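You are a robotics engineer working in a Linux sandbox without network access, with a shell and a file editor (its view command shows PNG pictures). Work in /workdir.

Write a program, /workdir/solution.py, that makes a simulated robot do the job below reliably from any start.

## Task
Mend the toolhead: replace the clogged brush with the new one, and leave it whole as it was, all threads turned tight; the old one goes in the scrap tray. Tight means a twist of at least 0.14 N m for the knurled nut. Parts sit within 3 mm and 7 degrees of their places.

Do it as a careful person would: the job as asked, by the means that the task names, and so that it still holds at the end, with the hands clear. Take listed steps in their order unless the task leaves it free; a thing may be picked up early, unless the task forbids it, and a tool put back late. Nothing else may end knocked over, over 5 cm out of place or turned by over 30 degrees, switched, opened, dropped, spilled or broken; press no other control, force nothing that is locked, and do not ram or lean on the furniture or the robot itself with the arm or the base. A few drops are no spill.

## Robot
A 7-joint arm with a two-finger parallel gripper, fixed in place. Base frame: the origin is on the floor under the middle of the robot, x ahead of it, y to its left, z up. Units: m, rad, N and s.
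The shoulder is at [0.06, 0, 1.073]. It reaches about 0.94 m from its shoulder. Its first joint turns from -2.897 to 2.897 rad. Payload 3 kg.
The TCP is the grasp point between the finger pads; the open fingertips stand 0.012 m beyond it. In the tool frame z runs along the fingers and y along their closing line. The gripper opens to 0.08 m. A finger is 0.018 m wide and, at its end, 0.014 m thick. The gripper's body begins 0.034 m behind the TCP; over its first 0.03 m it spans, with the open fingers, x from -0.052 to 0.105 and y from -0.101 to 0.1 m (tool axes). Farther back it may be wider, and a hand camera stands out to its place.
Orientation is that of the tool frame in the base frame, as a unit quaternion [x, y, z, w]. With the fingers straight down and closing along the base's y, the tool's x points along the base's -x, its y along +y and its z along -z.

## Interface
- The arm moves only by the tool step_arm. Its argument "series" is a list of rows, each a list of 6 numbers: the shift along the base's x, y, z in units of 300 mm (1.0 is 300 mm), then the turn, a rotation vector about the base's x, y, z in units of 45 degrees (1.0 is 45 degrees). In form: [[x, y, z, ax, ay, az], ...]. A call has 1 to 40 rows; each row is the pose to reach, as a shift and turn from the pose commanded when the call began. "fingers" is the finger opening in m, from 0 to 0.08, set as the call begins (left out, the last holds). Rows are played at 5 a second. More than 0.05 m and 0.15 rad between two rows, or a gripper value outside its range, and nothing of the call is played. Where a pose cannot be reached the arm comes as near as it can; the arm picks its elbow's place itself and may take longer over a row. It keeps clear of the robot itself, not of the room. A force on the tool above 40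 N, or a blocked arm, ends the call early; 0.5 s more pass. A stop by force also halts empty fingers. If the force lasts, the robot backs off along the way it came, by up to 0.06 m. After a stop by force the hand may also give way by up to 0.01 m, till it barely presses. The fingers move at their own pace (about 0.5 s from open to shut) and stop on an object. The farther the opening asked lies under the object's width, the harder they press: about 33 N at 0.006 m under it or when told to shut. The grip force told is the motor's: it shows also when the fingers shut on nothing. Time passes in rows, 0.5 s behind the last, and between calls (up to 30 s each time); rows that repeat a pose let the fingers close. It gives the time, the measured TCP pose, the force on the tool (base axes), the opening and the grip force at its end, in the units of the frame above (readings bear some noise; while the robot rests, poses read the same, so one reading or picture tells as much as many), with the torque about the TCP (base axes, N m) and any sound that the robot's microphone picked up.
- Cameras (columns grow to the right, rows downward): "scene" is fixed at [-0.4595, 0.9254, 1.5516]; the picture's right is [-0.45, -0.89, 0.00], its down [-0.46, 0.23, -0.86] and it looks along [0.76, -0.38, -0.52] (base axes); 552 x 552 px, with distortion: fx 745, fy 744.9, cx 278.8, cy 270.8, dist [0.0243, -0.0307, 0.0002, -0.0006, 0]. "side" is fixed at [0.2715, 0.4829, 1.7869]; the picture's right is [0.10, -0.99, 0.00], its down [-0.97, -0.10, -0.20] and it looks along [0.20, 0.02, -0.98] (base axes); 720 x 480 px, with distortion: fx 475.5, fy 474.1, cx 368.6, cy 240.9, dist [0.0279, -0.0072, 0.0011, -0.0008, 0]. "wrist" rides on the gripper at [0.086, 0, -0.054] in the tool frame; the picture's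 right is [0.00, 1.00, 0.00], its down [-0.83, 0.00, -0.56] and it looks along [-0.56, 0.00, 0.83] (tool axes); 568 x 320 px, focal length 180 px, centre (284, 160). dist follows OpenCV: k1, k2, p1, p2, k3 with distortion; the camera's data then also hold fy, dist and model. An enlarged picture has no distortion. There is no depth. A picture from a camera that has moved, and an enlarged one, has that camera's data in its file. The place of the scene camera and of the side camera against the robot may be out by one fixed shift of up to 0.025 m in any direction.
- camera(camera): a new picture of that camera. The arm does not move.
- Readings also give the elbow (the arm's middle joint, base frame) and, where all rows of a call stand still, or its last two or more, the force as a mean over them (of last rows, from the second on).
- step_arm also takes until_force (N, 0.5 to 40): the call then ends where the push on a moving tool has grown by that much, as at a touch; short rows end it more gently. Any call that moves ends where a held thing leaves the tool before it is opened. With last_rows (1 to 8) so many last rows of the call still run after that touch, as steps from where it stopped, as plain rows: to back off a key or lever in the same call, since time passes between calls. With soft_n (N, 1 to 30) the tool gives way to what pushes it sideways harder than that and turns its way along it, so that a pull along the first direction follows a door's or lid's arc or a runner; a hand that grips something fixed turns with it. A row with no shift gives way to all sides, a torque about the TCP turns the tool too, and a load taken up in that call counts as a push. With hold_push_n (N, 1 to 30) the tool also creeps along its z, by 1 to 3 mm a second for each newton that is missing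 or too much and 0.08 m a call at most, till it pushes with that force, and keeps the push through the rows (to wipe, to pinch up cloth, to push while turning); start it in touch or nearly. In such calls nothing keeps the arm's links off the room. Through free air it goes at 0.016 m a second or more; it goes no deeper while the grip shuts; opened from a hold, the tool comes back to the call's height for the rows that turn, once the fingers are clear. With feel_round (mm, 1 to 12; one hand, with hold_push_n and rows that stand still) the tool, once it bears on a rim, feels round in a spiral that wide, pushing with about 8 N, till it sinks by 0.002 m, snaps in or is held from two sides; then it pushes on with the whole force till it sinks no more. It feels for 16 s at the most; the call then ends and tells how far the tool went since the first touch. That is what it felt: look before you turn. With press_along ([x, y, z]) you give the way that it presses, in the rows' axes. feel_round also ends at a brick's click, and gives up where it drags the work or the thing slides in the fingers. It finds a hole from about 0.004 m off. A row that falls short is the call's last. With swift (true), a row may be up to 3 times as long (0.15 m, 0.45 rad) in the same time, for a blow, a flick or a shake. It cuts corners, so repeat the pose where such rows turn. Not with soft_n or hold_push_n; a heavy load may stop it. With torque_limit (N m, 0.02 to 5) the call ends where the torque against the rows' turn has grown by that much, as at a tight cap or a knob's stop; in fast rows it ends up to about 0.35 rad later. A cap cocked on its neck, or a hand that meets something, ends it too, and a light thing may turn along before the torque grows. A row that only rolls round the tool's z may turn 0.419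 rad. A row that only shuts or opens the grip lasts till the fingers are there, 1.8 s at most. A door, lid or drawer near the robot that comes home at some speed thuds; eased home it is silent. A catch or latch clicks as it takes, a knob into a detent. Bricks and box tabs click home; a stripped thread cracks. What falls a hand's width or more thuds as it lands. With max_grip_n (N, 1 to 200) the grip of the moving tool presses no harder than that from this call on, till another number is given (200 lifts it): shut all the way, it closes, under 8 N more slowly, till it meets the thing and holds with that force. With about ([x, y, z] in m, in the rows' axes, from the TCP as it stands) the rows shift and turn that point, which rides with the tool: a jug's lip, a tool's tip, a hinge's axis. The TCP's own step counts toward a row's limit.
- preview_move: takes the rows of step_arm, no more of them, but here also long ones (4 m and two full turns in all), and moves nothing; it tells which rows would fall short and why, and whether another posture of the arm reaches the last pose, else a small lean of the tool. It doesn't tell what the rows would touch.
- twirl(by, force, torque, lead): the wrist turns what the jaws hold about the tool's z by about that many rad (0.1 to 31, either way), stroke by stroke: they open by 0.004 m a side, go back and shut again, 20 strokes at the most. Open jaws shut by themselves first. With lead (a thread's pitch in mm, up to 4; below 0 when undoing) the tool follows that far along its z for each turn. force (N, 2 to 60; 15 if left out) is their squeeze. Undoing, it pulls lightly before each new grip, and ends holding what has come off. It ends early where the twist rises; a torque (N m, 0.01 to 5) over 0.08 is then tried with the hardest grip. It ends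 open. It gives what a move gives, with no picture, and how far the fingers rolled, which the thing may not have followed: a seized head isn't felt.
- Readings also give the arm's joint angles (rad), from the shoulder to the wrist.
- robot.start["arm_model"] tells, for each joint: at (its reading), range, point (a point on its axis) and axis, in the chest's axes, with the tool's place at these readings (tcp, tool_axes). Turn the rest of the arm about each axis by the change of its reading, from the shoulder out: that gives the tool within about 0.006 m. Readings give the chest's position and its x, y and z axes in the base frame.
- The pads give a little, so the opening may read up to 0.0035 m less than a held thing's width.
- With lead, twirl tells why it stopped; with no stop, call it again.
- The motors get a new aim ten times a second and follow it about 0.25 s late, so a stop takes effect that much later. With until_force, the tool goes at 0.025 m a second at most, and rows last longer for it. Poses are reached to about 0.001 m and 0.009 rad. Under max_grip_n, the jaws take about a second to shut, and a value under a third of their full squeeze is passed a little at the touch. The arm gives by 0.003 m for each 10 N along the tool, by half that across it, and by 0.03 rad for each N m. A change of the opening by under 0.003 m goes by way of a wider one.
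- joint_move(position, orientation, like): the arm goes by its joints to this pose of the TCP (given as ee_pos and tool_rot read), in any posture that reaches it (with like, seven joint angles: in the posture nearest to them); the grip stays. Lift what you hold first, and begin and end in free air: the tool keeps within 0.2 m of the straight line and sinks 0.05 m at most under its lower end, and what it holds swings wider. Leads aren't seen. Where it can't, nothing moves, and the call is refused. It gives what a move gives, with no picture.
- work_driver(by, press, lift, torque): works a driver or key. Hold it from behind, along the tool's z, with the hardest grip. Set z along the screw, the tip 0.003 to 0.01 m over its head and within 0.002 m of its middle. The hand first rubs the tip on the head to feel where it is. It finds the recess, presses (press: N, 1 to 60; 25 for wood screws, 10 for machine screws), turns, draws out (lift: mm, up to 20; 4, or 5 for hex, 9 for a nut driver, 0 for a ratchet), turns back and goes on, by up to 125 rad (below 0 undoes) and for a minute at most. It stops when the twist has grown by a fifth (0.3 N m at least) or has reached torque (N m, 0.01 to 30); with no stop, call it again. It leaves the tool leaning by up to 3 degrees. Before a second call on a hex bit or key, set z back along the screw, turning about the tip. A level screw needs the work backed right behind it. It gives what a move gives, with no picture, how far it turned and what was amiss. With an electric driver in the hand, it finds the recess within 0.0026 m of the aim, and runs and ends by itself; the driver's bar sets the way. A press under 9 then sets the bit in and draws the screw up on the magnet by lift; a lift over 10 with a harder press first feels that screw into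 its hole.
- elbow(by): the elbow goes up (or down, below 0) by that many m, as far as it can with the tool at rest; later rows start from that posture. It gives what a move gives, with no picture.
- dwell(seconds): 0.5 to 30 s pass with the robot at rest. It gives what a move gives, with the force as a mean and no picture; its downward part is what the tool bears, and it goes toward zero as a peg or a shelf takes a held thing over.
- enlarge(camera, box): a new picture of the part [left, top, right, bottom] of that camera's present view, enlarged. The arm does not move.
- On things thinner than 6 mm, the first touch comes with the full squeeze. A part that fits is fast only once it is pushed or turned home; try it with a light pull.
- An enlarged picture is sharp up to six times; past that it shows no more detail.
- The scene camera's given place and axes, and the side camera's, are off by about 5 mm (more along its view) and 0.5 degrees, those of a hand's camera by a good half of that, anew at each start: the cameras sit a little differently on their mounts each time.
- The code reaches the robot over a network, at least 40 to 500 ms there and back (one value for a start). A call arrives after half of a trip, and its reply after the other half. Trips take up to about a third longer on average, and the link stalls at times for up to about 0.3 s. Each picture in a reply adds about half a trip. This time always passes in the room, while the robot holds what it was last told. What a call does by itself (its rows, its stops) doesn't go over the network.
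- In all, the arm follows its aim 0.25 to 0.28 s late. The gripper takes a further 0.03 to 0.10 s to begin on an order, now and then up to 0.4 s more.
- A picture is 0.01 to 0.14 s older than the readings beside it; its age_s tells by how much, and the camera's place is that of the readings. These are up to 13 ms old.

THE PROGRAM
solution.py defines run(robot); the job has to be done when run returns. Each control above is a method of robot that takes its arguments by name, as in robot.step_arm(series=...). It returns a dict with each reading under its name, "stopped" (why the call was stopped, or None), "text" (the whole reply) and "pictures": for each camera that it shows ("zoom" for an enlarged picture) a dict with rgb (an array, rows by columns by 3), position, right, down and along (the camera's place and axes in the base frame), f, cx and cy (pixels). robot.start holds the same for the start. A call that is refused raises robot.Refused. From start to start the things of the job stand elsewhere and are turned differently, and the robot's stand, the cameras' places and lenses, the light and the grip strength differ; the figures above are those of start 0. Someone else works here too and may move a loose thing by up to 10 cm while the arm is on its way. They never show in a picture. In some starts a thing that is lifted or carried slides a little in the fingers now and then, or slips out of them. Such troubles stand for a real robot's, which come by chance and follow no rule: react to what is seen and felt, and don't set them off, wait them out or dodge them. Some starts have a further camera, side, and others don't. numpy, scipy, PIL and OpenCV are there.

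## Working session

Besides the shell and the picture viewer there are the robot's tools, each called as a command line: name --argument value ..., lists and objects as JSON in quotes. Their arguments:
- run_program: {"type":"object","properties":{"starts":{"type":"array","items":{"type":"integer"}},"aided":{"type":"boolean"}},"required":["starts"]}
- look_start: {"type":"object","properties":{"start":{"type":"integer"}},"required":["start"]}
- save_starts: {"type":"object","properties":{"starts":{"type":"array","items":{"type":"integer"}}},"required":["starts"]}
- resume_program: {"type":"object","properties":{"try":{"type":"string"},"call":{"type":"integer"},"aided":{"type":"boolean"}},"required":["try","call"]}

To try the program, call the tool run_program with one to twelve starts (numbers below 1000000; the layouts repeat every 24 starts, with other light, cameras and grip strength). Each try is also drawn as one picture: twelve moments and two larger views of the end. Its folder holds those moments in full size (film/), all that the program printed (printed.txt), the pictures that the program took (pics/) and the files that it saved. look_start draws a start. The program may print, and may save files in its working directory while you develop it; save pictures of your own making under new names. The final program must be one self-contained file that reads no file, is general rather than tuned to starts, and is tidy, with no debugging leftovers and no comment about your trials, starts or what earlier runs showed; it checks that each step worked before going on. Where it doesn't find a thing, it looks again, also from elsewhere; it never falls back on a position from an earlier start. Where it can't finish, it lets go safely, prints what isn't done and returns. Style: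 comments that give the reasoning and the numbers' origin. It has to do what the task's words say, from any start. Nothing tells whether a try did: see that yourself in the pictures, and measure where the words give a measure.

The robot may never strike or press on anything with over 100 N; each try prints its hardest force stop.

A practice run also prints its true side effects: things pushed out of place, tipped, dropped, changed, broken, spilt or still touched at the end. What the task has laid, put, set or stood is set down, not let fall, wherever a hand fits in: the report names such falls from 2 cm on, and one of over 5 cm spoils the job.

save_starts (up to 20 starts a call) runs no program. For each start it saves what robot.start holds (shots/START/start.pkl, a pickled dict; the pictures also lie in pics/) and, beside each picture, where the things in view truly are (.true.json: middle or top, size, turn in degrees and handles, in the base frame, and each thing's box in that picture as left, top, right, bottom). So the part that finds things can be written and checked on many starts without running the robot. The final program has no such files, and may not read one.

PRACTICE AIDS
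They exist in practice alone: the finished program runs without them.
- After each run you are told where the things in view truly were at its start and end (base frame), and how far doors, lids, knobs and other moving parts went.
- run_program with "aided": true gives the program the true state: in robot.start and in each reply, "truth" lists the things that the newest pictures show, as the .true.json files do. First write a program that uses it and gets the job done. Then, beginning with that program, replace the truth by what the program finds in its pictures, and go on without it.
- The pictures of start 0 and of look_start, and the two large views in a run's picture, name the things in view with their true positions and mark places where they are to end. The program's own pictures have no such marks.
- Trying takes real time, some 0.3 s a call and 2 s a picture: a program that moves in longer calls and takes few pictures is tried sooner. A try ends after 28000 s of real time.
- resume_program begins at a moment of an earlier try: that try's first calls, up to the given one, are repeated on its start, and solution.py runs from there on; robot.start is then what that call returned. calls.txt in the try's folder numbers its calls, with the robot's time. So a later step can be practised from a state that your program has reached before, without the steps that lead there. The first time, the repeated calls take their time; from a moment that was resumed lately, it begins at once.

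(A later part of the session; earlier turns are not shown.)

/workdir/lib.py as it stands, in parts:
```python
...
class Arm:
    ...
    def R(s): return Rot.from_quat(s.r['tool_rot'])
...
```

View /tmp/v/a.png

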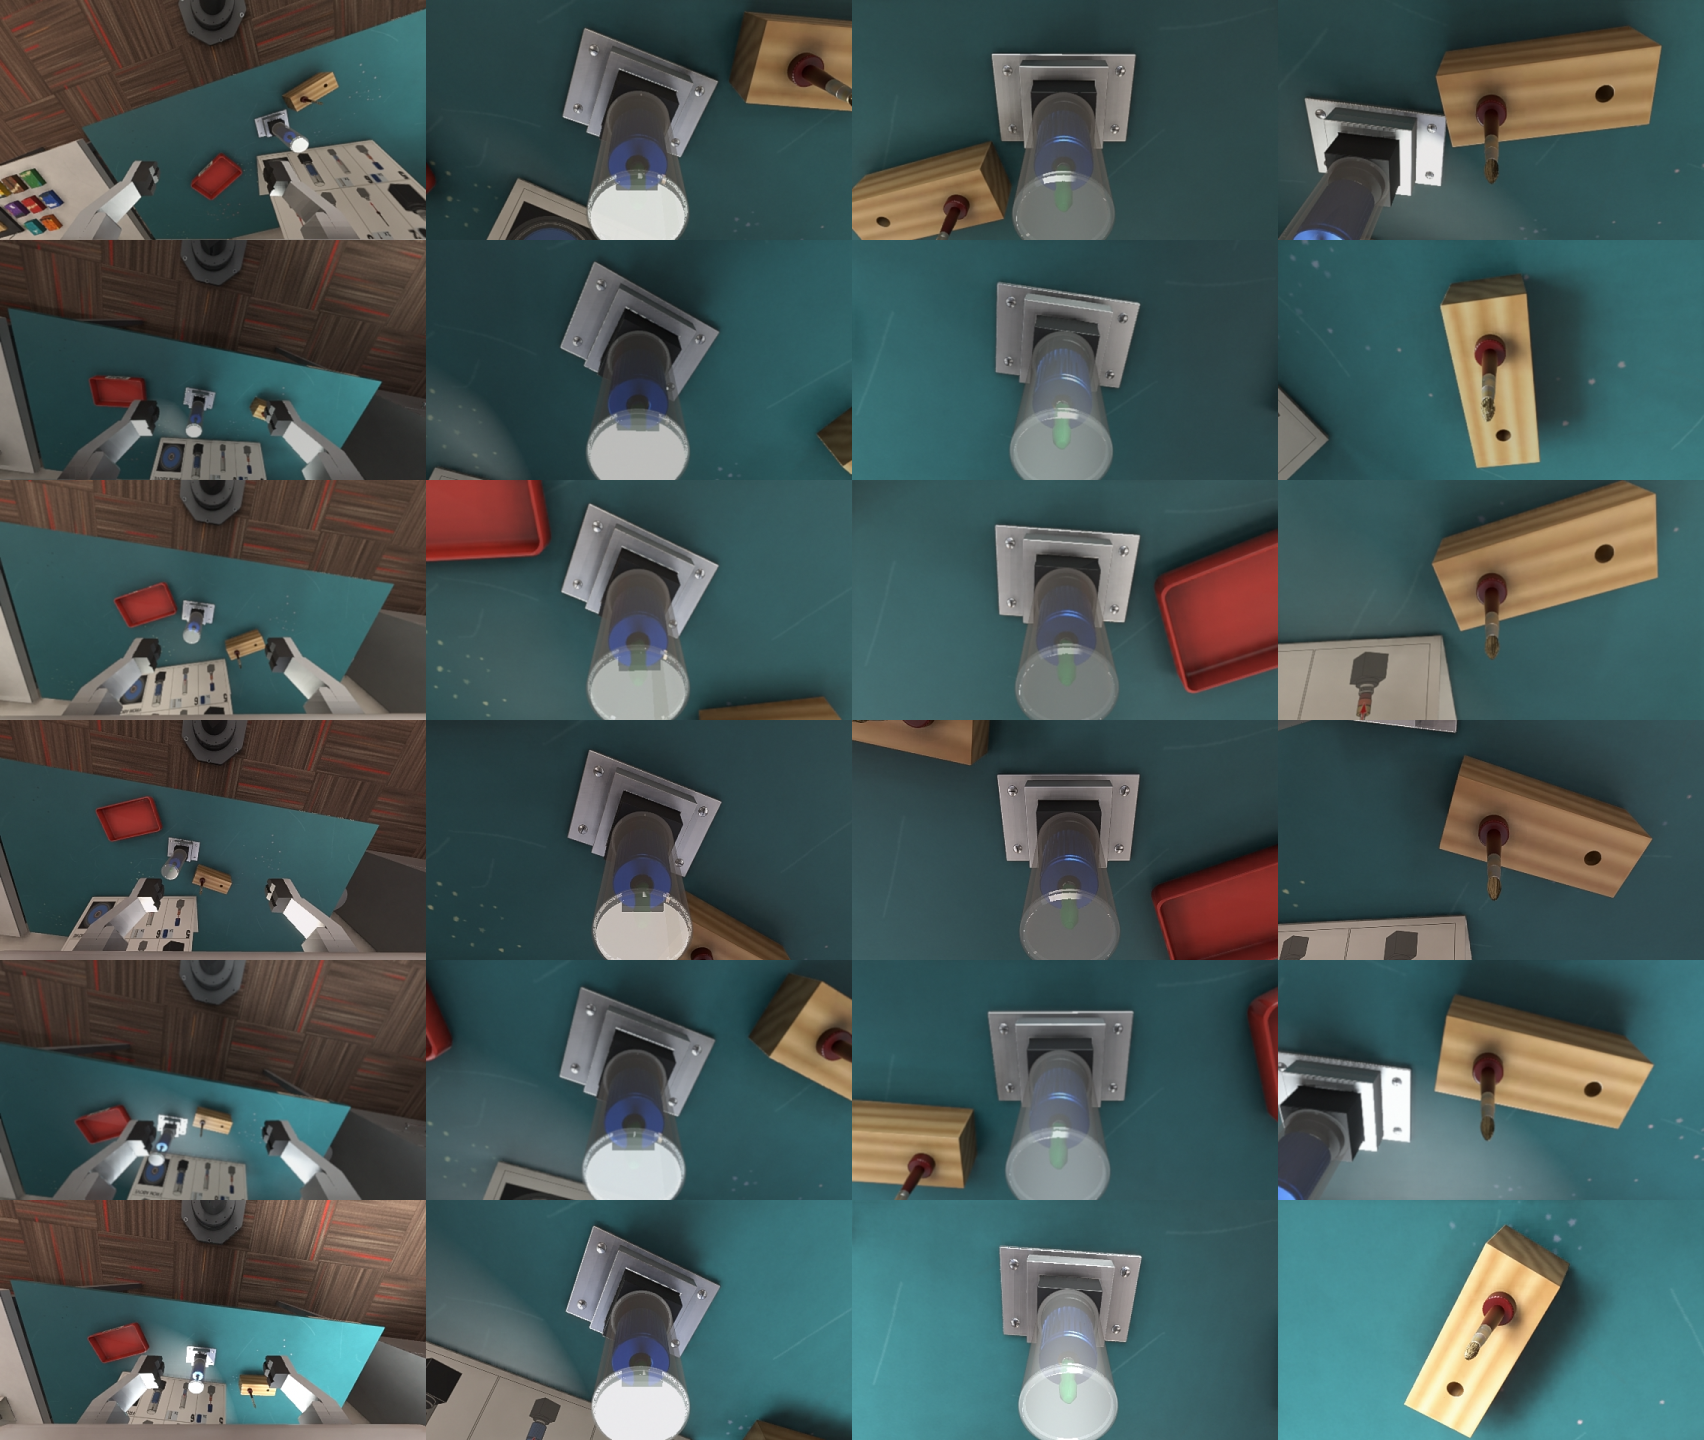

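View /tmp/v/b.png

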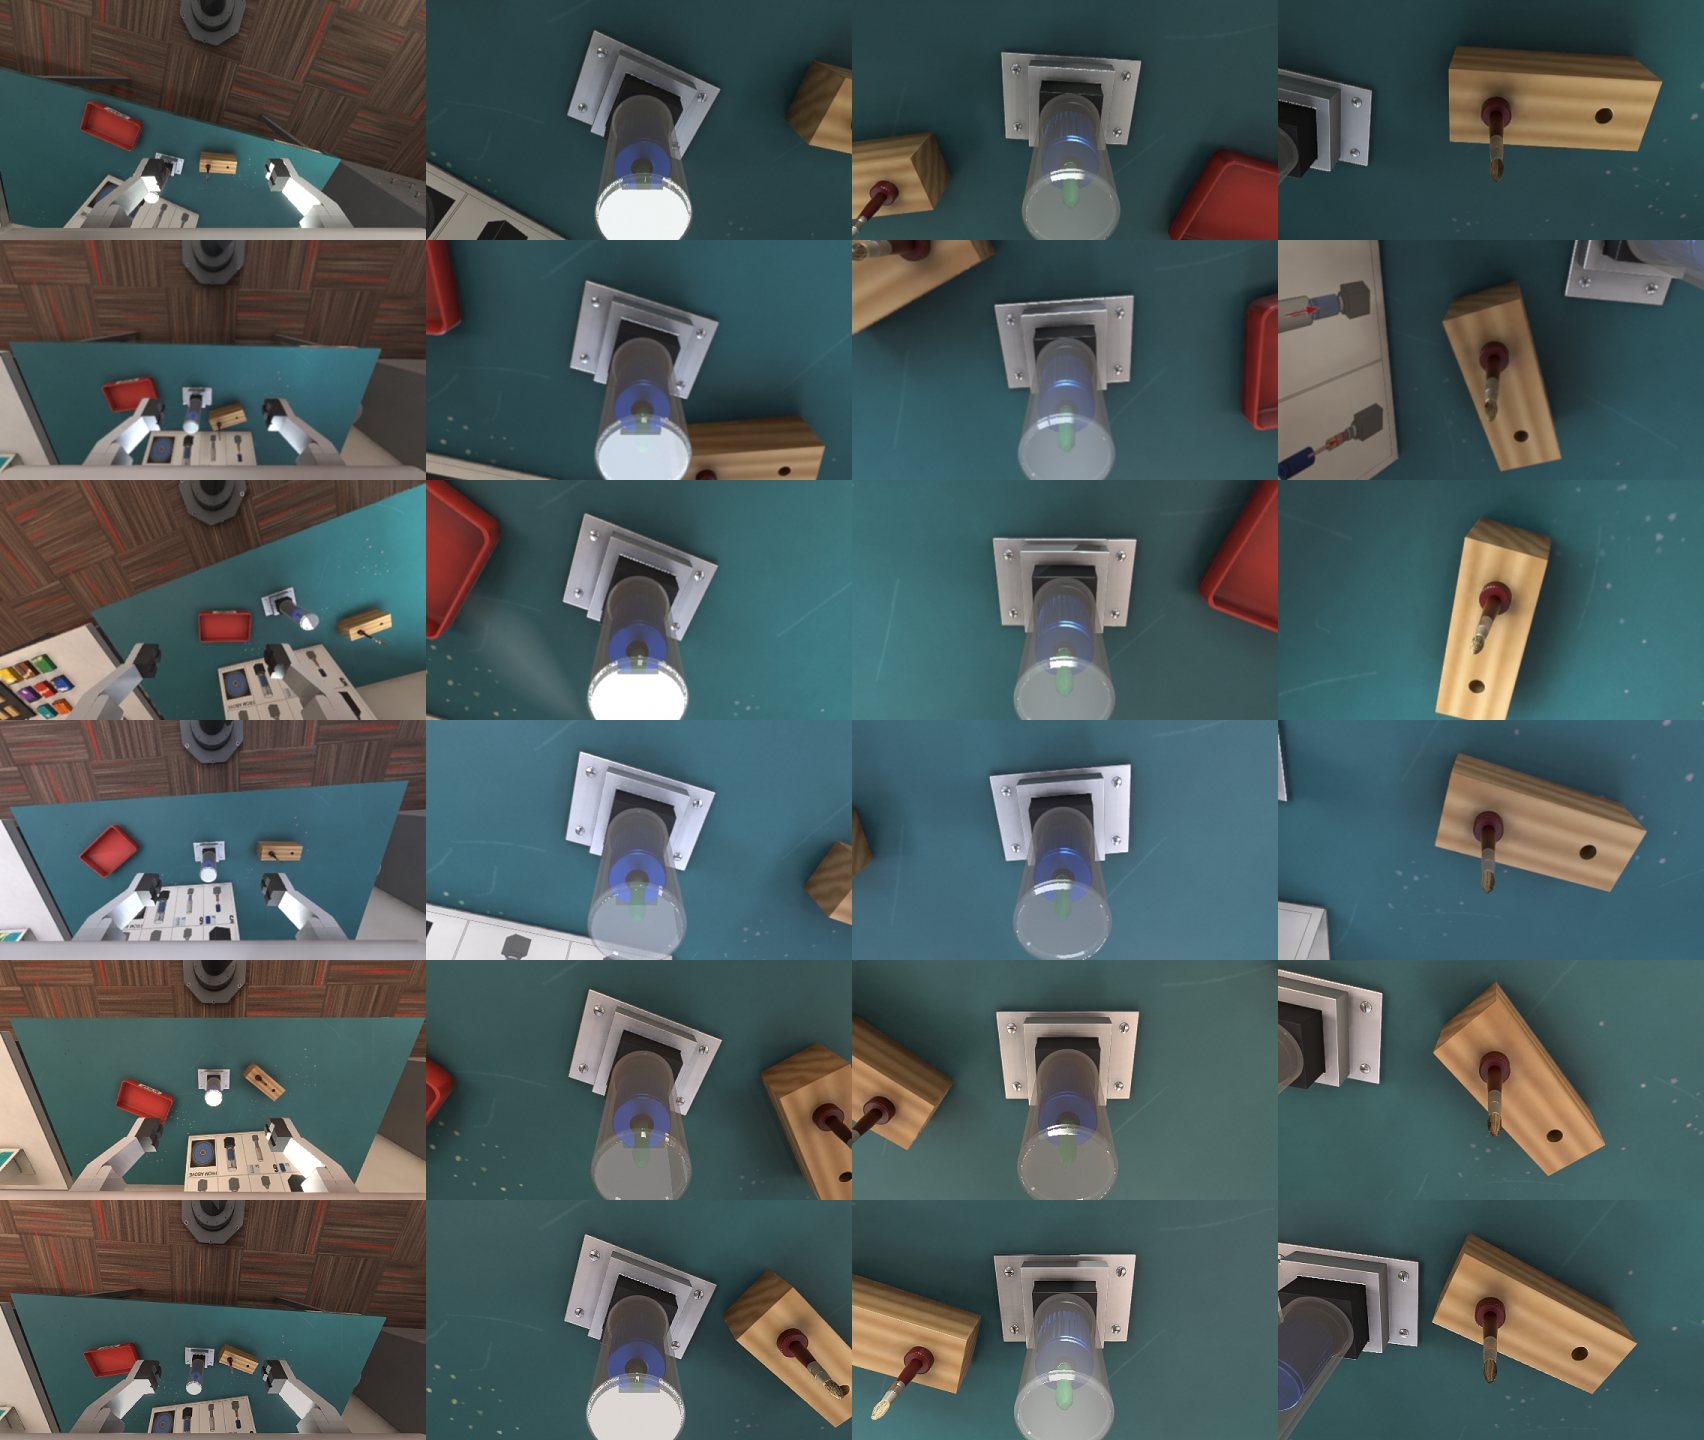

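```bash
cd /workdir; cat > /tmp/m.py <<'E'
import pickle,numpy as np,cv2
D=pickle.load(open('runs/017_start3/data.pkl','rb'))
c=np.array(D['truth']['storage cap']['centre']); print(c, D['truth'].keys())
def ortho(pic,z,half=0.06,n=480):
    g=np.linspace(-half,half,n); U,V=np.meshgrid(g,-g)
    a=np.radians(-45); P=np.stack([c[0]+U*np.cos(a)-V*np.sin(a),c[1]+U*np.sin(a)+V*np.cos(a),z+0*U],-1)
    d=P-pic['position']; w=d@pic['along']
    u=pic['cx']+pic['f']*(d@pic['right'])/w; v=pic['cy']+pic['f']*(d@pic['down'])/w
    im=cv2.remap(pic['rgb'],u.astype('f4')-0.5,v.astype('f4')-0.5,cv2.INTER_LINEAR)
    for k in range(-5,6):
        p=int(round((k*0.01+half)/(2*half)*(n-1))); im[p,::6]=(255,255,0); im[::6,p]=(255,255,0)
    return im
ims=[ortho(D['cal'][i],0.748) for i in (1,2,3,4,5)]+[ortho(D['cal'][0],0.748)]
cv2.imwrite('/tmp/v/a.png',np.vstack([np.hstack(ims[:3]),np.hstack(ims[3:])])[:,:,::-1])
cv2.imwrite('/tmp/v/b.png',np.vstack([np.hstack([cv2.resize(D['cal'][i]['rgb'][20:300,120:450],None,fx=2.5,fy=2.5,interpolation=cv2.INTER_CUBIC) for i in p]) for p in ((2,3),(4,1))])[:,:,::-1])
for k,v in D['truth'].items(): print(k,v)
E
python /tmp/m.py
```

```text
[0.474 0.474 0.849] dict_keys(['new brush', 'knurled nut', 'storage cap', 'clogged brush', 'scrap tray', 'toolhead body', 'brush block', 'brass sleeve', 'leaflet'])
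new brush {'name': 'new brush', 'centre': [0.47, 0.591, 0.806], 'size': [0.019, 0.019, 0.124], 'yaw': -57.0, 'tilt': 0, 'foot_top_z': [0.744, 0.868]}
knurled nut {'name': 'knurled nut', 'centre': [0.474, 0.474, 0.834], 'size': [0.032, 0.032, 0.044], 'yaw': -45.0, 'tilt': 0, 'foot_top_z': [0.812, 0.856]}
storage cap {'name': 'storage cap', 'centre': [0.474, 0.474, 0.849], 'size': [0.044, 0.044, 0.109], 'yaw': -45.0, 'tilt': 0, 'foot_top_z': [0.794, 0.903]}
clogged brush {'name': 'clogged brush', 'centre': [0.474, 0.474, 0.832], 'size': [0.019, 0.019, 0.124], 'yaw': -45.0, 'tilt': 0, 'foot_top_z': [0.77, 0.894]}
scrap tray {'name': 'scrap tray', 'centre': [0.544, 0.29, 0.755], 'size': [0.18, 0.11, 0.03], 'yaw': -23.0, 'tilt': 0, 'foot_top_z': [0.74, 0.77]}
toolhead body {'name': 'toolhead body', 'centre': [0.474, 0.474, 0.783], 'size': [0.044, 0.044, 0.07], 'yaw': -45.0, 'tilt': 0, 'foot_top_z': [0.748, 0.818]}
brush block {'name': 'brush block', 'centre': [0.451, 0.62, 0.766], 'size': [0.13, 0.05, 0.052], 'yaw': -57.0, 'tilt': 0, 'foot_top_z': [0.74, 0.792]}
brass sleeve {'name': 'brass sleeve', 'centre': [0.474, 0.474, 0.846], 'size': [0.021, 0.021, 0.012], 'yaw': -45.0, 'tilt': 0, 'foot_top_z': [0.84, 0.852]}
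leaflet {'name': 'leaflet', 'centre': [0.787, 0.619, 0.873], 'size': [0.42, 0.193, 0.265], 'yaw': -35.0, 'tilt': 0, 'foot_top_z': [0.74, 1.005]}
```

View /tmp/v/a.png

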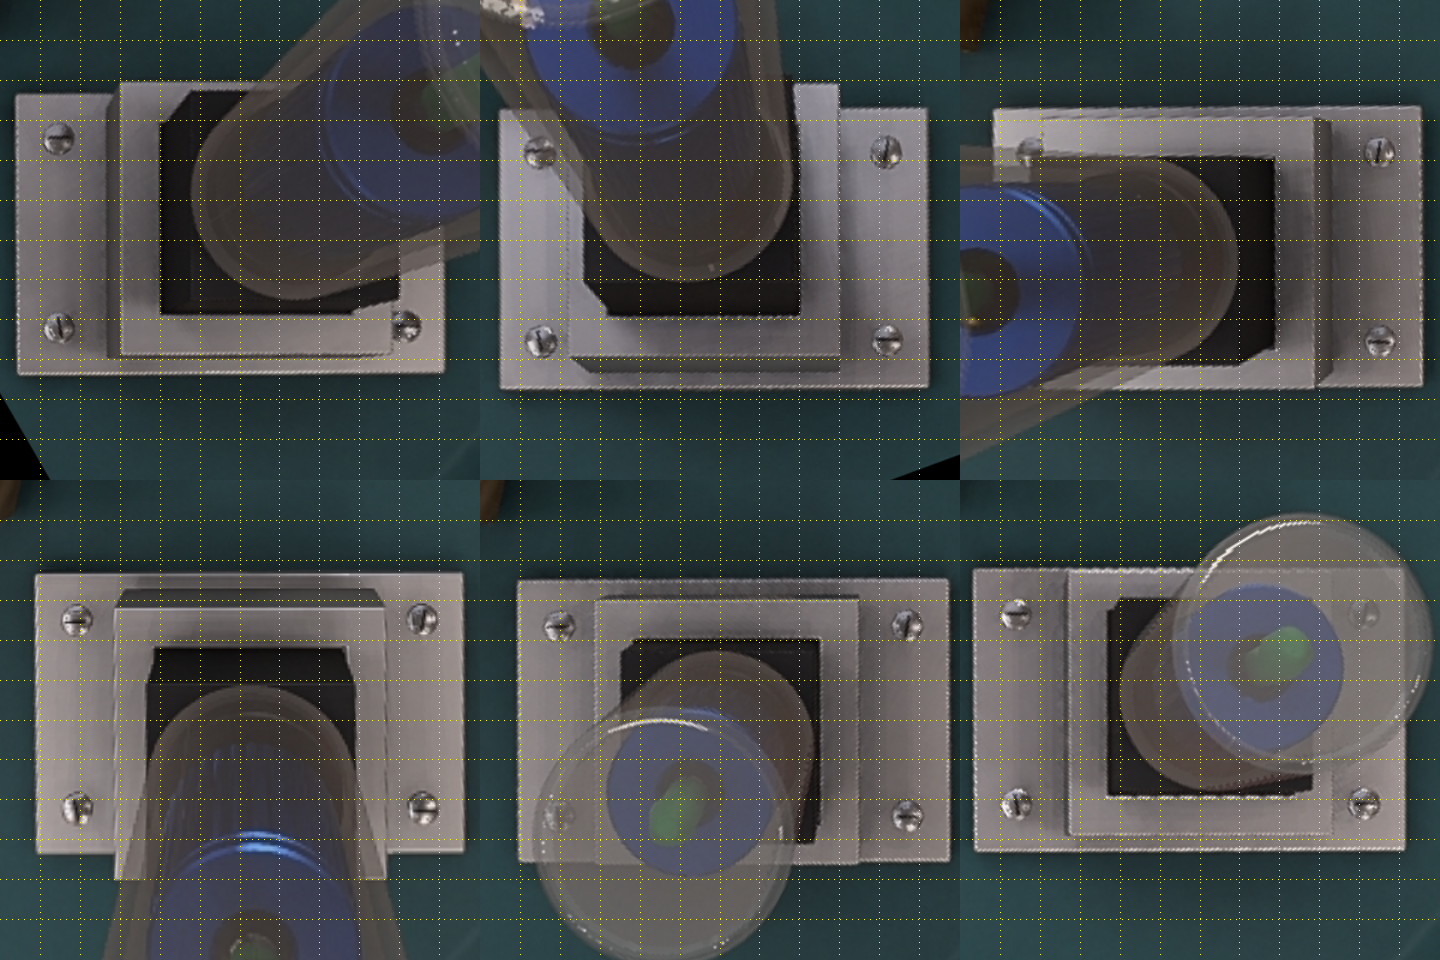

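View /tmp/v/b.png

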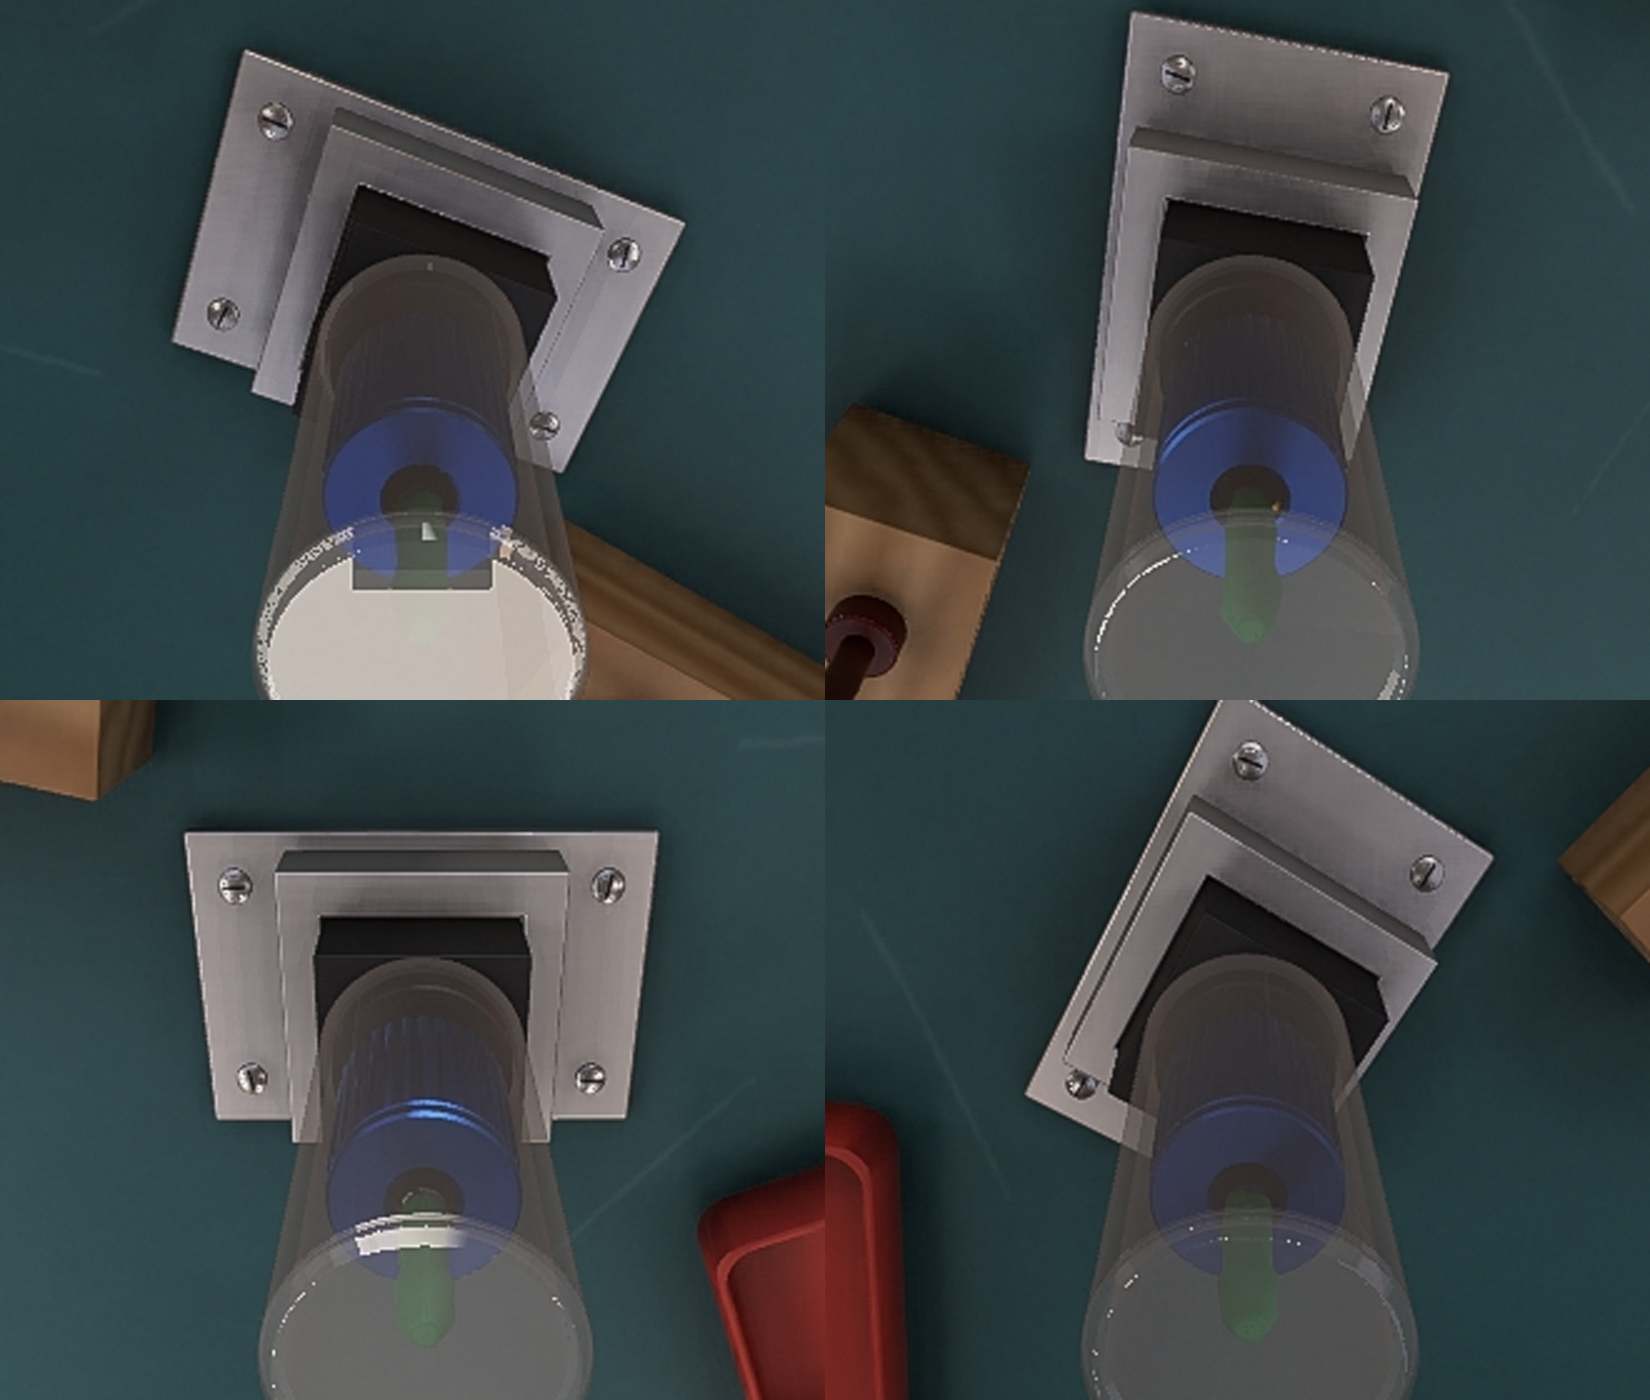

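```bash
mkdir -p /workdir/src; cd /workdir; cat > src/vision.py <<'E'
import cv2
import numpy as np
from scipy.spatial.transform import Rotation as Rot

MM = 0.001
UP = np.array([0.0, 0.0, 1.0])


def heading(yaw):
    return np.array([np.cos(yaw), np.sin(yaw), 0.0])


def turn(axis, angle):
    """Rotation matrix about the x, y or z axis."""
    return Rot.from_euler(axis, angle).as_matrix()


def wrap(angle):
    return (angle + np.pi) % (2 * np.pi) - np.pi


# ---------------------------------------------------------------------------------------------
# Shapes. A shape is a list of pieces along its own z; sizes are given in mm.
# ---------------------------------------------------------------------------------------------

class Piece:
    """A box (a, b: half sides) or a cone (a, b: radii at z0 and z1), its axis at (x, y).

    'solid' pieces hide what lies behind them; 'lines' names the edges that show in pictures:
    b(ottom), t(op) and s(ides).
    """

    def __init__(self, kind, a, b, z0, z1, x=0.0, y=0.0, solid=True, lines="bts"):
        self.kind, self.solid, self.lines = kind, solid, lines
        self.a, self.b, self.z0, self.z1 = a * MM, b * MM, z0 * MM, z1 * MM
        self.centre = np.array([x * MM, y * MM, 0.0])

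    def edges(self, eye):
        """Short segments (starts, ends) along the edges, as seen from eye in the shape's frame."""
        chains = []
        if self.kind == "box":
            corners = np.array([[1, 1], [-1, 1], [-1, -1], [1, -1], [1, 1]]) * [self.a, self.b]
            for key, z in (("b", self.z0), ("t", self.z1)):
                if key in self.lines:
                    chains += [np.linspace([*p, z], [*q, z], 17) for p, q in zip(corners, corners[1:])]
            if "s" in self.lines:
                chains += [np.linspace([*p, self.z0], [*p, self.z1], 7) for p in corners[:4]]
        else:
            angle = np.linspace(0, 2 * np.pi, 41)
            for key, r, z in (("b", self.a, self.z0), ("t", self.b, self.z1)):
                if key in self.lines:
                    chains.append(np.c_[r * np.cos(angle), r * np.sin(angle), np.full(41, z)])
            if "s" in self.lines:
                # The outline of a cone runs where the line of sight grazes it.
                e = eye - self.centre
                r_eye = self.a + (self.b - self.a) * (e[2] - self.z0) / (self.z1 - self.z0)
                graze = np.arccos(np.clip(r_eye / max(np.hypot(e[0], e[1]), 1e-6), -1, 1))
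                for side in (graze, -graze):
                    d = heading(np.arctan2(e[1], e[0]) + side)
                    chains.append(np.linspace(self.a * d + self.z0 * UP, self.b * d + self.z1 * UP, 11))
        chains = [c + self.centre for c in chains] or [np.zeros((1, 3))]
        return np.vstack([c[:-1] for c in chains]), np.vstack([c[1:] for c in chains])

    def hides(self, points, eye):
        """Which points lie behind this piece. It is shrunk a little, so as not to hide its own edges."""
        skin = 0.25 * MM
        p = points - self.centre
        d = eye - points
        d = np.where(np.abs(d) < 1e-9, 1e-9, d)
        ends = (np.array([self.z0 + skin, self.z1 - skin])[:, None] - p[:, 2]) / d[:, 2]
        enter, leave = np.maximum(ends.min(0), 0), np.minimum(ends.max(0), 1)
        if self.kind == "box":
            for k, half in enumerate((self.a - skin, self.b - skin)):
                ends = (np.array([-half, half])[:, None] - p[:, k]) / d[:, k]
                enter, leave = np.maximum(enter, ends.min(0)), np.minimum(leave, ends.max(0))
            return enter < leave
        nearest = -(p[:, :2] * d[:, :2]).sum(1) / (d[:, :2] ** 2).sum(1)
        q = p + d * np.minimum(np.maximum(nearest, enter), leave)[:, None]
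        radius = self.a + (self.b - self.a) * (q[:, 2] - self.z0) / (self.z1 - self.z0)
        return (enter < leave) & (np.hypot(q[:, 0], q[:, 1]) < radius - skin)


def box(half_x, half_y, z0, z1, **more):
    return Piece("box", half_x, half_y, z0, z1, **more)


def cone(r0, r1, z0, z1, **more):
    return Piece("cone", r0, r1, z0, z1, **more)


def rod(r, z0, z1, **more):
    return Piece("cone", r, r, z0, z1, **more)


def circle(r, z, **more):
    return Piece("cone", r, r, z - 1, z, solid=False, lines="t", **more)


class Pose:
    """A frame: its origin p and its axes R (columns)."""

    def __init__(self, p, R=np.eye(3)):
        self.p, self.R = np.array(p, float), np.array(R, float)

    def __mul__(self, other):
        return Pose(self.p + self.R @ other.p, self.R @ other.R)

    def inverse(self):
        return Pose(-self.R.T @ self.p, self.R.T)

    def out(self, points):
        return np.asarray(points) @ self.R.T + self.p

    def into(self, points):
        return (np.asarray(points) - self.p) @ self.R

    def moved(self, shift):
        return Pose(self.p + shift, self.R)

    def varied(self, change):
        """Shifted by change[:3] and turned by the rotation vector change[3:], in its own axes."""
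        return self * Pose(change[:3], cv2.Rodrigues(np.array(change[3:6], float))[0])

    @property
    def axis(self):
        return self.R[:, 2]

    @property
    def yaw(self):
        return np.arctan2(self.R[1, 0], self.R[0, 0])


def standing(x, y, z, yaw=0.0):
    return Pose([x, y, z], turn("z", yaw))


def hidden(points, eye, bodies):
    """Which points the bodies, a list of (shape, pose), hide from the eye."""
    out = np.zeros(len(points), bool)
    for shape, pose in bodies:
        p, e = pose.into(points), pose.into(eye)
        for piece in shape:
            if piece.solid:
                out |= piece.hides(p, e)
    return out


# ---------------------------------------------------------------------------------------------
# Pictures of the wrist camera
# ---------------------------------------------------------------------------------------------

# The camera's nominal place on the tool (columns: right, down, along), from the robot's data.
MOUNT = Pose([0.086, 0.0, -0.054], np.array([[0, 1, 0], [-0.8269, 0, -0.5623], [-0.5623, 0, 0.8269]]).T)


def fingers_shape(opening):
    """The fingers and the palm in the tool frame, a little oversize, to blank them out of pictures."""
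    half = opening / MM / 2
    shape = [box(24, 104, -70, -33)]
    for side in (-1, 1):
        shape.append(box(10.5, 8.5, -12, 13, y=side * (half + 7.5)))
        shape.append(box(12, 14, -40, -8, y=side * (half + 15)))
    return shape


class View:
    """One picture with its camera. 'error' is the mount's error (shift, rotation vector)."""

    def __init__(self, picture, opening, error):
        axes = np.array([picture["right"], picture["down"], picture["along"]], float).T
        self.given = Pose(picture["position"], Rot.from_matrix(axes).as_matrix())
        self.tool = self.given * Pose(MOUNT.p, Rot.from_matrix(MOUNT.R).as_matrix()).inverse()
        self.camera = self.given.varied(error)
        self.hand = (fingers_shape(opening), self.tool)
        self.f = picture["f"]
        self.centre = np.array([picture["cx"], picture["cy"]]) - 0.5   # OpenCV counts from pixel middles
        self.rgb = picture["rgb"].astype(np.float32)
        self.size = np.array(self.rgb.shape[1::-1])
        # Edges are judged against the picture's own brightness, which differs with the light.
        self.image = cv2.GaussianBlur(self.rgb, (0, 0), 0.7) / max(np.median(self.rgb.max(2)), 40)

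    def project(self, points, camera=None):
        q = (camera or self.camera).into(points)
        return q[..., :2] / np.maximum(q[..., 2:], 0.01) * self.f + self.centre

    def scale(self, point):
        """Pixels per m at that point."""
        return self.f / max(self.camera.into(point)[2], 0.02)

    def inside(self, uv, margin=2):
        return ((uv > margin) & (uv < self.size - 1 - margin)).all(-1)

    def sample(self, image, uv):
        uv = uv.astype(np.float32)
        return cv2.remap(image, uv[..., 0], uv[..., 1], cv2.INTER_LINEAR, borderMode=cv2.BORDER_REPLICATE)

    def meet(self, uv, z):
        """Where the rays through these pixels meet the level z."""
        rays = np.c_[(np.atleast_2d(uv) - self.centre) / self.f, np.ones(len(np.atleast_2d(uv)))] @ self.camera.R.T
        return self.camera.p + rays * ((z - self.camera.p[2]) / rays[:, 2])[:, None]


def segments(shape, pose, eye):
    """Starts and ends of all edge segments of a shape, in the base frame."""
    local = pose.into(eye)
    parts = [piece.edges(local) for piece in shape]
    return pose.out(np.vstack([p[0] for p in parts])), pose.out(np.vstack([p[1] for p in parts]))


def outline(view, shape, pose, others=()):
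    """The edges that should show: (indices, points, pixels, normals in the picture, lengths in pixels)."""
    eye = view.camera.p
    starts, ends = segments(shape, pose, eye)
    points = (starts + ends) / 2
    uv = view.project(points)
    along = view.project(ends) - view.project(starts)
    length = np.linalg.norm(along, axis=1)
    seen = view.inside(uv) & (length > 0.05) & ~hidden(points, eye, [(shape, pose), view.hand, *others])
    k = np.flatnonzero(seen)
    return k, points[k], uv[k], along[k, ::-1] * [1, -1] / length[k, None], length[k]


# A step of this share of the picture's brightness per pixel counts as half an edge; grain is about 0.01.
EDGE = 0.035


def scan(view, shape, poses, shifts, grain, others=()):
    """Tries each pose with each shift, and gives the score of all: how well the outline lies on edges.

    grain is the spacing of the trials (m); the edges are smeared that wide, so none falls between two.
    """
    blur = max(0.6 * grain * view.scale(poses[0].p), 0.6)
    gx = cv2.Sobel(view.image, cv2.CV_32F, 1, 0) / 8
    gy = cv2.Sobel(view.image, cv2.CV_32F, 0, 1) / 8
    xx, xy, yy = (gx * gx).sum(2), (gx * gy).sum(2), (gy * gy).sum(2)
    # The doubled angle keeps an edge's direction and drops its sign; strong edges count no more than clear ones.
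    field = np.dstack([xx - yy, 2 * xy]) / (xx + yy + EDGE ** 2)[..., None]
    field = cv2.GaussianBlur(field, (0, 0), blur) * blur
    scores = np.zeros((len(poses), len(shifts)))
    for i, pose in enumerate(poses):
        _, points, _, n, length = outline(view, shape, pose, others)
        if len(points) < 10:
            continue
        uv = view.project(points[None] + shifts[:, None])
        match = (view.sample(field, uv) * np.c_[n[:, 0] ** 2 - n[:, 1] ** 2, 2 * n[:, 0] * n[:, 1]]).sum(2)
        scores[i] = (match * view.inside(uv)) @ length / length.sum()
    return scores


def nearest_edges(view, uv, normals, reach):
    """For each outline point the offset (pixels) of the best edge within reach, and its strength (0 to 1)."""
    steps = np.arange(-np.ceil(reach) - 1, np.ceil(reach) + 1.1, 0.5)
    tangents = normals[:, ::-1] * [1, -1]
    line = uv[:, None] + steps[None, :, None] * normals[:, None]
    profile = sum(view.sample(view.image, line + s * tangents[:, None]) for s in (-1.2, 0, 1.2)) / 3
    slope = np.linalg.norm(profile[:, 2:] - profile[:, :-2], axis=2)
    at, mid, before, after = steps[2:-2], slope[:, 1:-1], slope[:, :-2], slope[:, 2:]
    strength = mid ** 2 / (mid ** 2 + EDGE ** 2) * (mid >= before) * (mid > after)
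    best = (strength * mid ** 0.25 * np.exp(-(at / reach) ** 2)).argmax(1)
    k = np.arange(len(uv)), best
    vertex = 0.5 * (before[k] - after[k]) / np.minimum(before[k] - 2 * mid[k] + after[k], -1e-9)
    return at[best] + 0.5 * np.clip(vertex, -0.5, 0.5), strength[k]


def match(view, shape, pose, reach, others=()):
    """Pairs the outline with the picture's edges: (indices, edge pixels, normals, weights, support).

    support is the share of the outline that has an edge right under it.
    """
    k, _, uv, normals, length = outline(view, shape, pose, others)
    if len(k) == 0:
        return k, uv, normals, length, 0.0
    scale = view.scale(pose.p)
    offset, strength = nearest_edges(view, uv, normals, max(reach * scale, 1.5))
    close = np.abs(offset) < max(0.35 * MM * scale, 0.9)
    return k, uv + offset[:, None] * normals, normals, strength * length / 10, (strength * close) @ length / length.sum()


def solve(views, pairs, model, start, prior, spread):
    """Robust least squares: the parameters that lay the outline on its paired edges.

    model(parameters) gives (shape, pose, mount error or None); spread is how far each may lie from prior.
    """
    def misses(parameters):
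        shape, pose, error = model(parameters)
        out = []
        for view, (k, edges, normals, _, _) in zip(views, pairs):
            camera = view.camera if error is None else view.given.varied(error)
            starts, ends = segments(shape, pose, camera.p)
            out.append(((view.project((starts[k] + ends[k]) / 2, camera) - edges) * normals).sum(1))
        return np.concatenate(out)

    weights = np.concatenate([p[3] for p in pairs])
    x = np.array(start, float)
    slopes = None
    for _ in range(6):
        miss = misses(x)
        if len(miss) == 0:
            break
        if slopes is None:
            slopes = np.column_stack([(misses(x + 0.01 * s) - miss) / 0.01 for s in np.diag(spread)])
        width = max(1.5 * np.median(np.abs(miss)), 0.7)
        w = weights / (1 + (miss / width) ** 2) ** 2
        normal = slopes.T @ (slopes * w[:, None]) + np.eye(len(x))
        x -= spread * np.linalg.solve(normal, slopes.T @ (w * miss) + (x - prior) / spread)
    return x


def refine(views, model, start, spread, others=(), reaches=(2 * MM, 1.2 * MM, 0.7 * MM, 0.5 * MM)):
    """Draws the model onto the edges, looking less far each round. Gives parameters and support."""
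    x, spread = np.array(start, float), np.array(spread, float)
    for reach in reaches:
        shape, pose, error = model(x)
        if error is not None:
            for view in views:
                view.camera = view.given.varied(error)
        pairs = [match(view, shape, pose, reach, others) for view in views]
        x = solve(views, pairs, model, x, np.array(start, float), spread)
    return x, np.mean([p[4] for p in pairs])


def grid(half, step):
    """Level shifts out to half, as an array of vectors."""
    line = np.arange(-round(half / step), round(half / step) + 1) * step
    return np.array([[x, y, 0.0] for x in line for y in line])
E
cat > dev.py <<'E'
import pickle,sys,numpy as np,cv2,json
sys.path.insert(0,'/workdir/src')
from vision import *
np.set_printoptions(precision=4, suppress=True, linewidth=200)
def data(s): return pickle.load(open(f'/workdir/runs/017_start{s}/data.pkl','rb'))
def loadpic(path):
    j=json.load(open(path[:-4]+'.json')); j['rgb']=cv2.imread(path)[:,:,::-1].copy(); return j
def draw(view,items,k=2,others=(),crop=None):
    im=cv2.resize(np.clip(view.rgb,0,255).astype('u1'),None,fx=k,fy=k,interpolation=cv2.INTER_CUBIC)
    for n,(shape,pose) in enumerate(items):
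        _,_,uv,_,_=outline(view,shape,pose,others)
        for p in uv: cv2.circle(im,tuple(np.round(((p+.5)*k-.5)*16).astype(int)),14,[(255,255,0),(255,0,255),(0,255,0),(0,255,255)][n%4],-1,cv2.LINE_AA,4)
    return im
def sheet(ims,cols,out='/tmp/v/a.png'):
    h=max(i.shape[0] for i in ims); w=max(i.shape[1] for i in ims)
    M=np.zeros((h*((len(ims)+cols-1)//cols),w*cols,3),'u1')
    for n,i in enumerate(ims): M[n//cols*h:n//cols*h+i.shape[0],n%cols*w:n%cols*w+i.shape[1]]=i
    cv2.imwrite(out,M[:,:,::-1])
E
cat > /tmp/cal.py <<'E'
import sys,time; sys.path.insert(0,'/workdir')
from dev import *
def dock(d):
    return [box(d[0],d[1],0,d[2],lines='t'),box(d[3],d[3],d[2],d[4],lines='t'),box(d[5],d[5],d[4],d[6],lines='bs'),rod(22.5,54,163,lines='')]
d0=np.array([53.5,35,6,32,26,22.3,54.])
res=[]
for s in range(12):
    D=data(s); c=np.array(D['truth']['storage cap']['centre']); t0=time.time()
    V=[View(p,0.08,np.zeros(6)) for p in D['cal']]
    pairs=[]
    for v in V:
        sh=grid(.012,.0015); poses=[standing(c[0],c[1],.74,np.radians(-45))]
        sc=scan(v,dock(d0)[:1]+[box(32,32,6,26,lines=''),rod(22.5,54,163,lines=''),box(22,22,6,54,lines='')],poses,sh,.0015); j=sc[0].argmax()
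        m=lambda p:(dock(d0),standing(*p),None)
        x,sup=refine([v],m,[*(poses[0].p+sh[j]),np.radians(-45)],[.005,.005,.005,.05])
        pairs.append(match(v,*m(x)[:2],.001))
    m=lambda p:(dock(p[10:]),standing(*p[:4]),p[4:10])
    x0=np.r_[c[:2],.74,np.radians(-45),np.zeros(6),d0]; sp=np.r_[.02,.02,.02,.1,[.005]*3,[.01]*3,[3]*7]
    x=solve(V,pairs,m,x0,x0,sp)
    x,sup=refine(V,m,x,sp)
    print(s,(x[:2]-c[:2])*1e3,x[2].round(4),np.degrees(x[3]).round(2),(x[4:10]*1e3).round(1),x[10:].round(2),round(sup,2),round(time.time()-t0,1))
    res.append(x)
    if s==3: sheet([draw(v,[m(x)[:2]],k=2)[:,200:1000] for v in V],2)
print(np.median(res,0)[10:])
E
python /tmp/cal.py
```

```text
0 [-0.6784  0.1667] 0.7379 -44.97 [ 0.7 -1.3  1.  -2.4  2.7 -1.4] [55.   35.53  4.96 31.86 27.01 22.66 53.98] 0.9 2.1
1 [ 0.3579 -0.0647] 0.7347 -44.68 [ 1.7 -2.4  3.9 -1.5  0.3 -9.2] [55.22 35.53  5.28 32.17 26.62 22.47 53.99] 0.81 2.0
2 [ 0.4842 -0.5931] 0.7404 -44.62 [ 1.1  3.8  0.1  4.  -0.8 -1.7] [54.99 35.42  4.94 31.9  27.08 22.57 53.99] 0.85 1.9
3 [0.1917 0.1176] 0.7398 -44.73 [-1.   0.7 -1.4 -0.7 -4.4 -2.6] [54.68 35.82  4.95 31.82 27.05 22.51 54.  ] 0.97 1.5
4 [-0.7153  0.2474] 0.7423 -45.03 [1.9 2.6 1.3 2.3 2.4 3.4] [54.85 35.37  4.95 31.58 27.1  22.58 54.  ] 0.86 1.6
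5 [-0.4202 -1.055 ] 0.7406 -44.74 [ 0.1  3.1 -4.5 -3.8 -2.5 -4.9] [54.02 35.34  5.88 32.21 26.12 22.51 54.01] 0.83 1.2
6 [0.9021 0.5914] 0.7428 -44.95 [-1.6  2.6 -5.8  4.5 -1.   1.3] [54.6  35.86  4.75 31.83 27.3  22.44 54.02] 0.91 1.1
7 [-0.406   0.0613] 0.7384 -44.9 [-0.9 -1.5 -6.4  1.2  1.2 -3.7] [55.   36.32  5.17 32.14 26.79 22.35 54.01] 0.88 1.0
8 [-0.7927 -0.6972] 0.7469 -45.79 [-2.4  2.7  1.4  8.8  7.2 12.9] [53.06 34.7   7.57 31.52 24.6  22.21 53.99] 0.74 1.0
9 [0.4081 1.1492] 0.7346 -44.68 [ 1.1  1.2 -1.3 -7.4  4.  -4.1] [55.02 36.13  5.19 32.07 26.68 22.54 54.  ] 0.91 1.0
10 [ 0.1173 -0.1967] 0.7406 -44.81 [ 0.7  3.  -2.2  1.4 -8.2 -0.9] [54.85 35.96  4.83 31.9  27.2  22.57 53.99] 0.96 1.0
11 [ 0.6996 -0.3224] 0.7388 -45.13 [ 1.5 -1.  -2.4 -2.2 -3.6  6.9] [54.84 35.95  4.77 31.93 27.18 22.6  54.03] 0.94 1.2
[54.8528 35.675   4.9585 31.901  27.0261 22.522  53.999 ]
```

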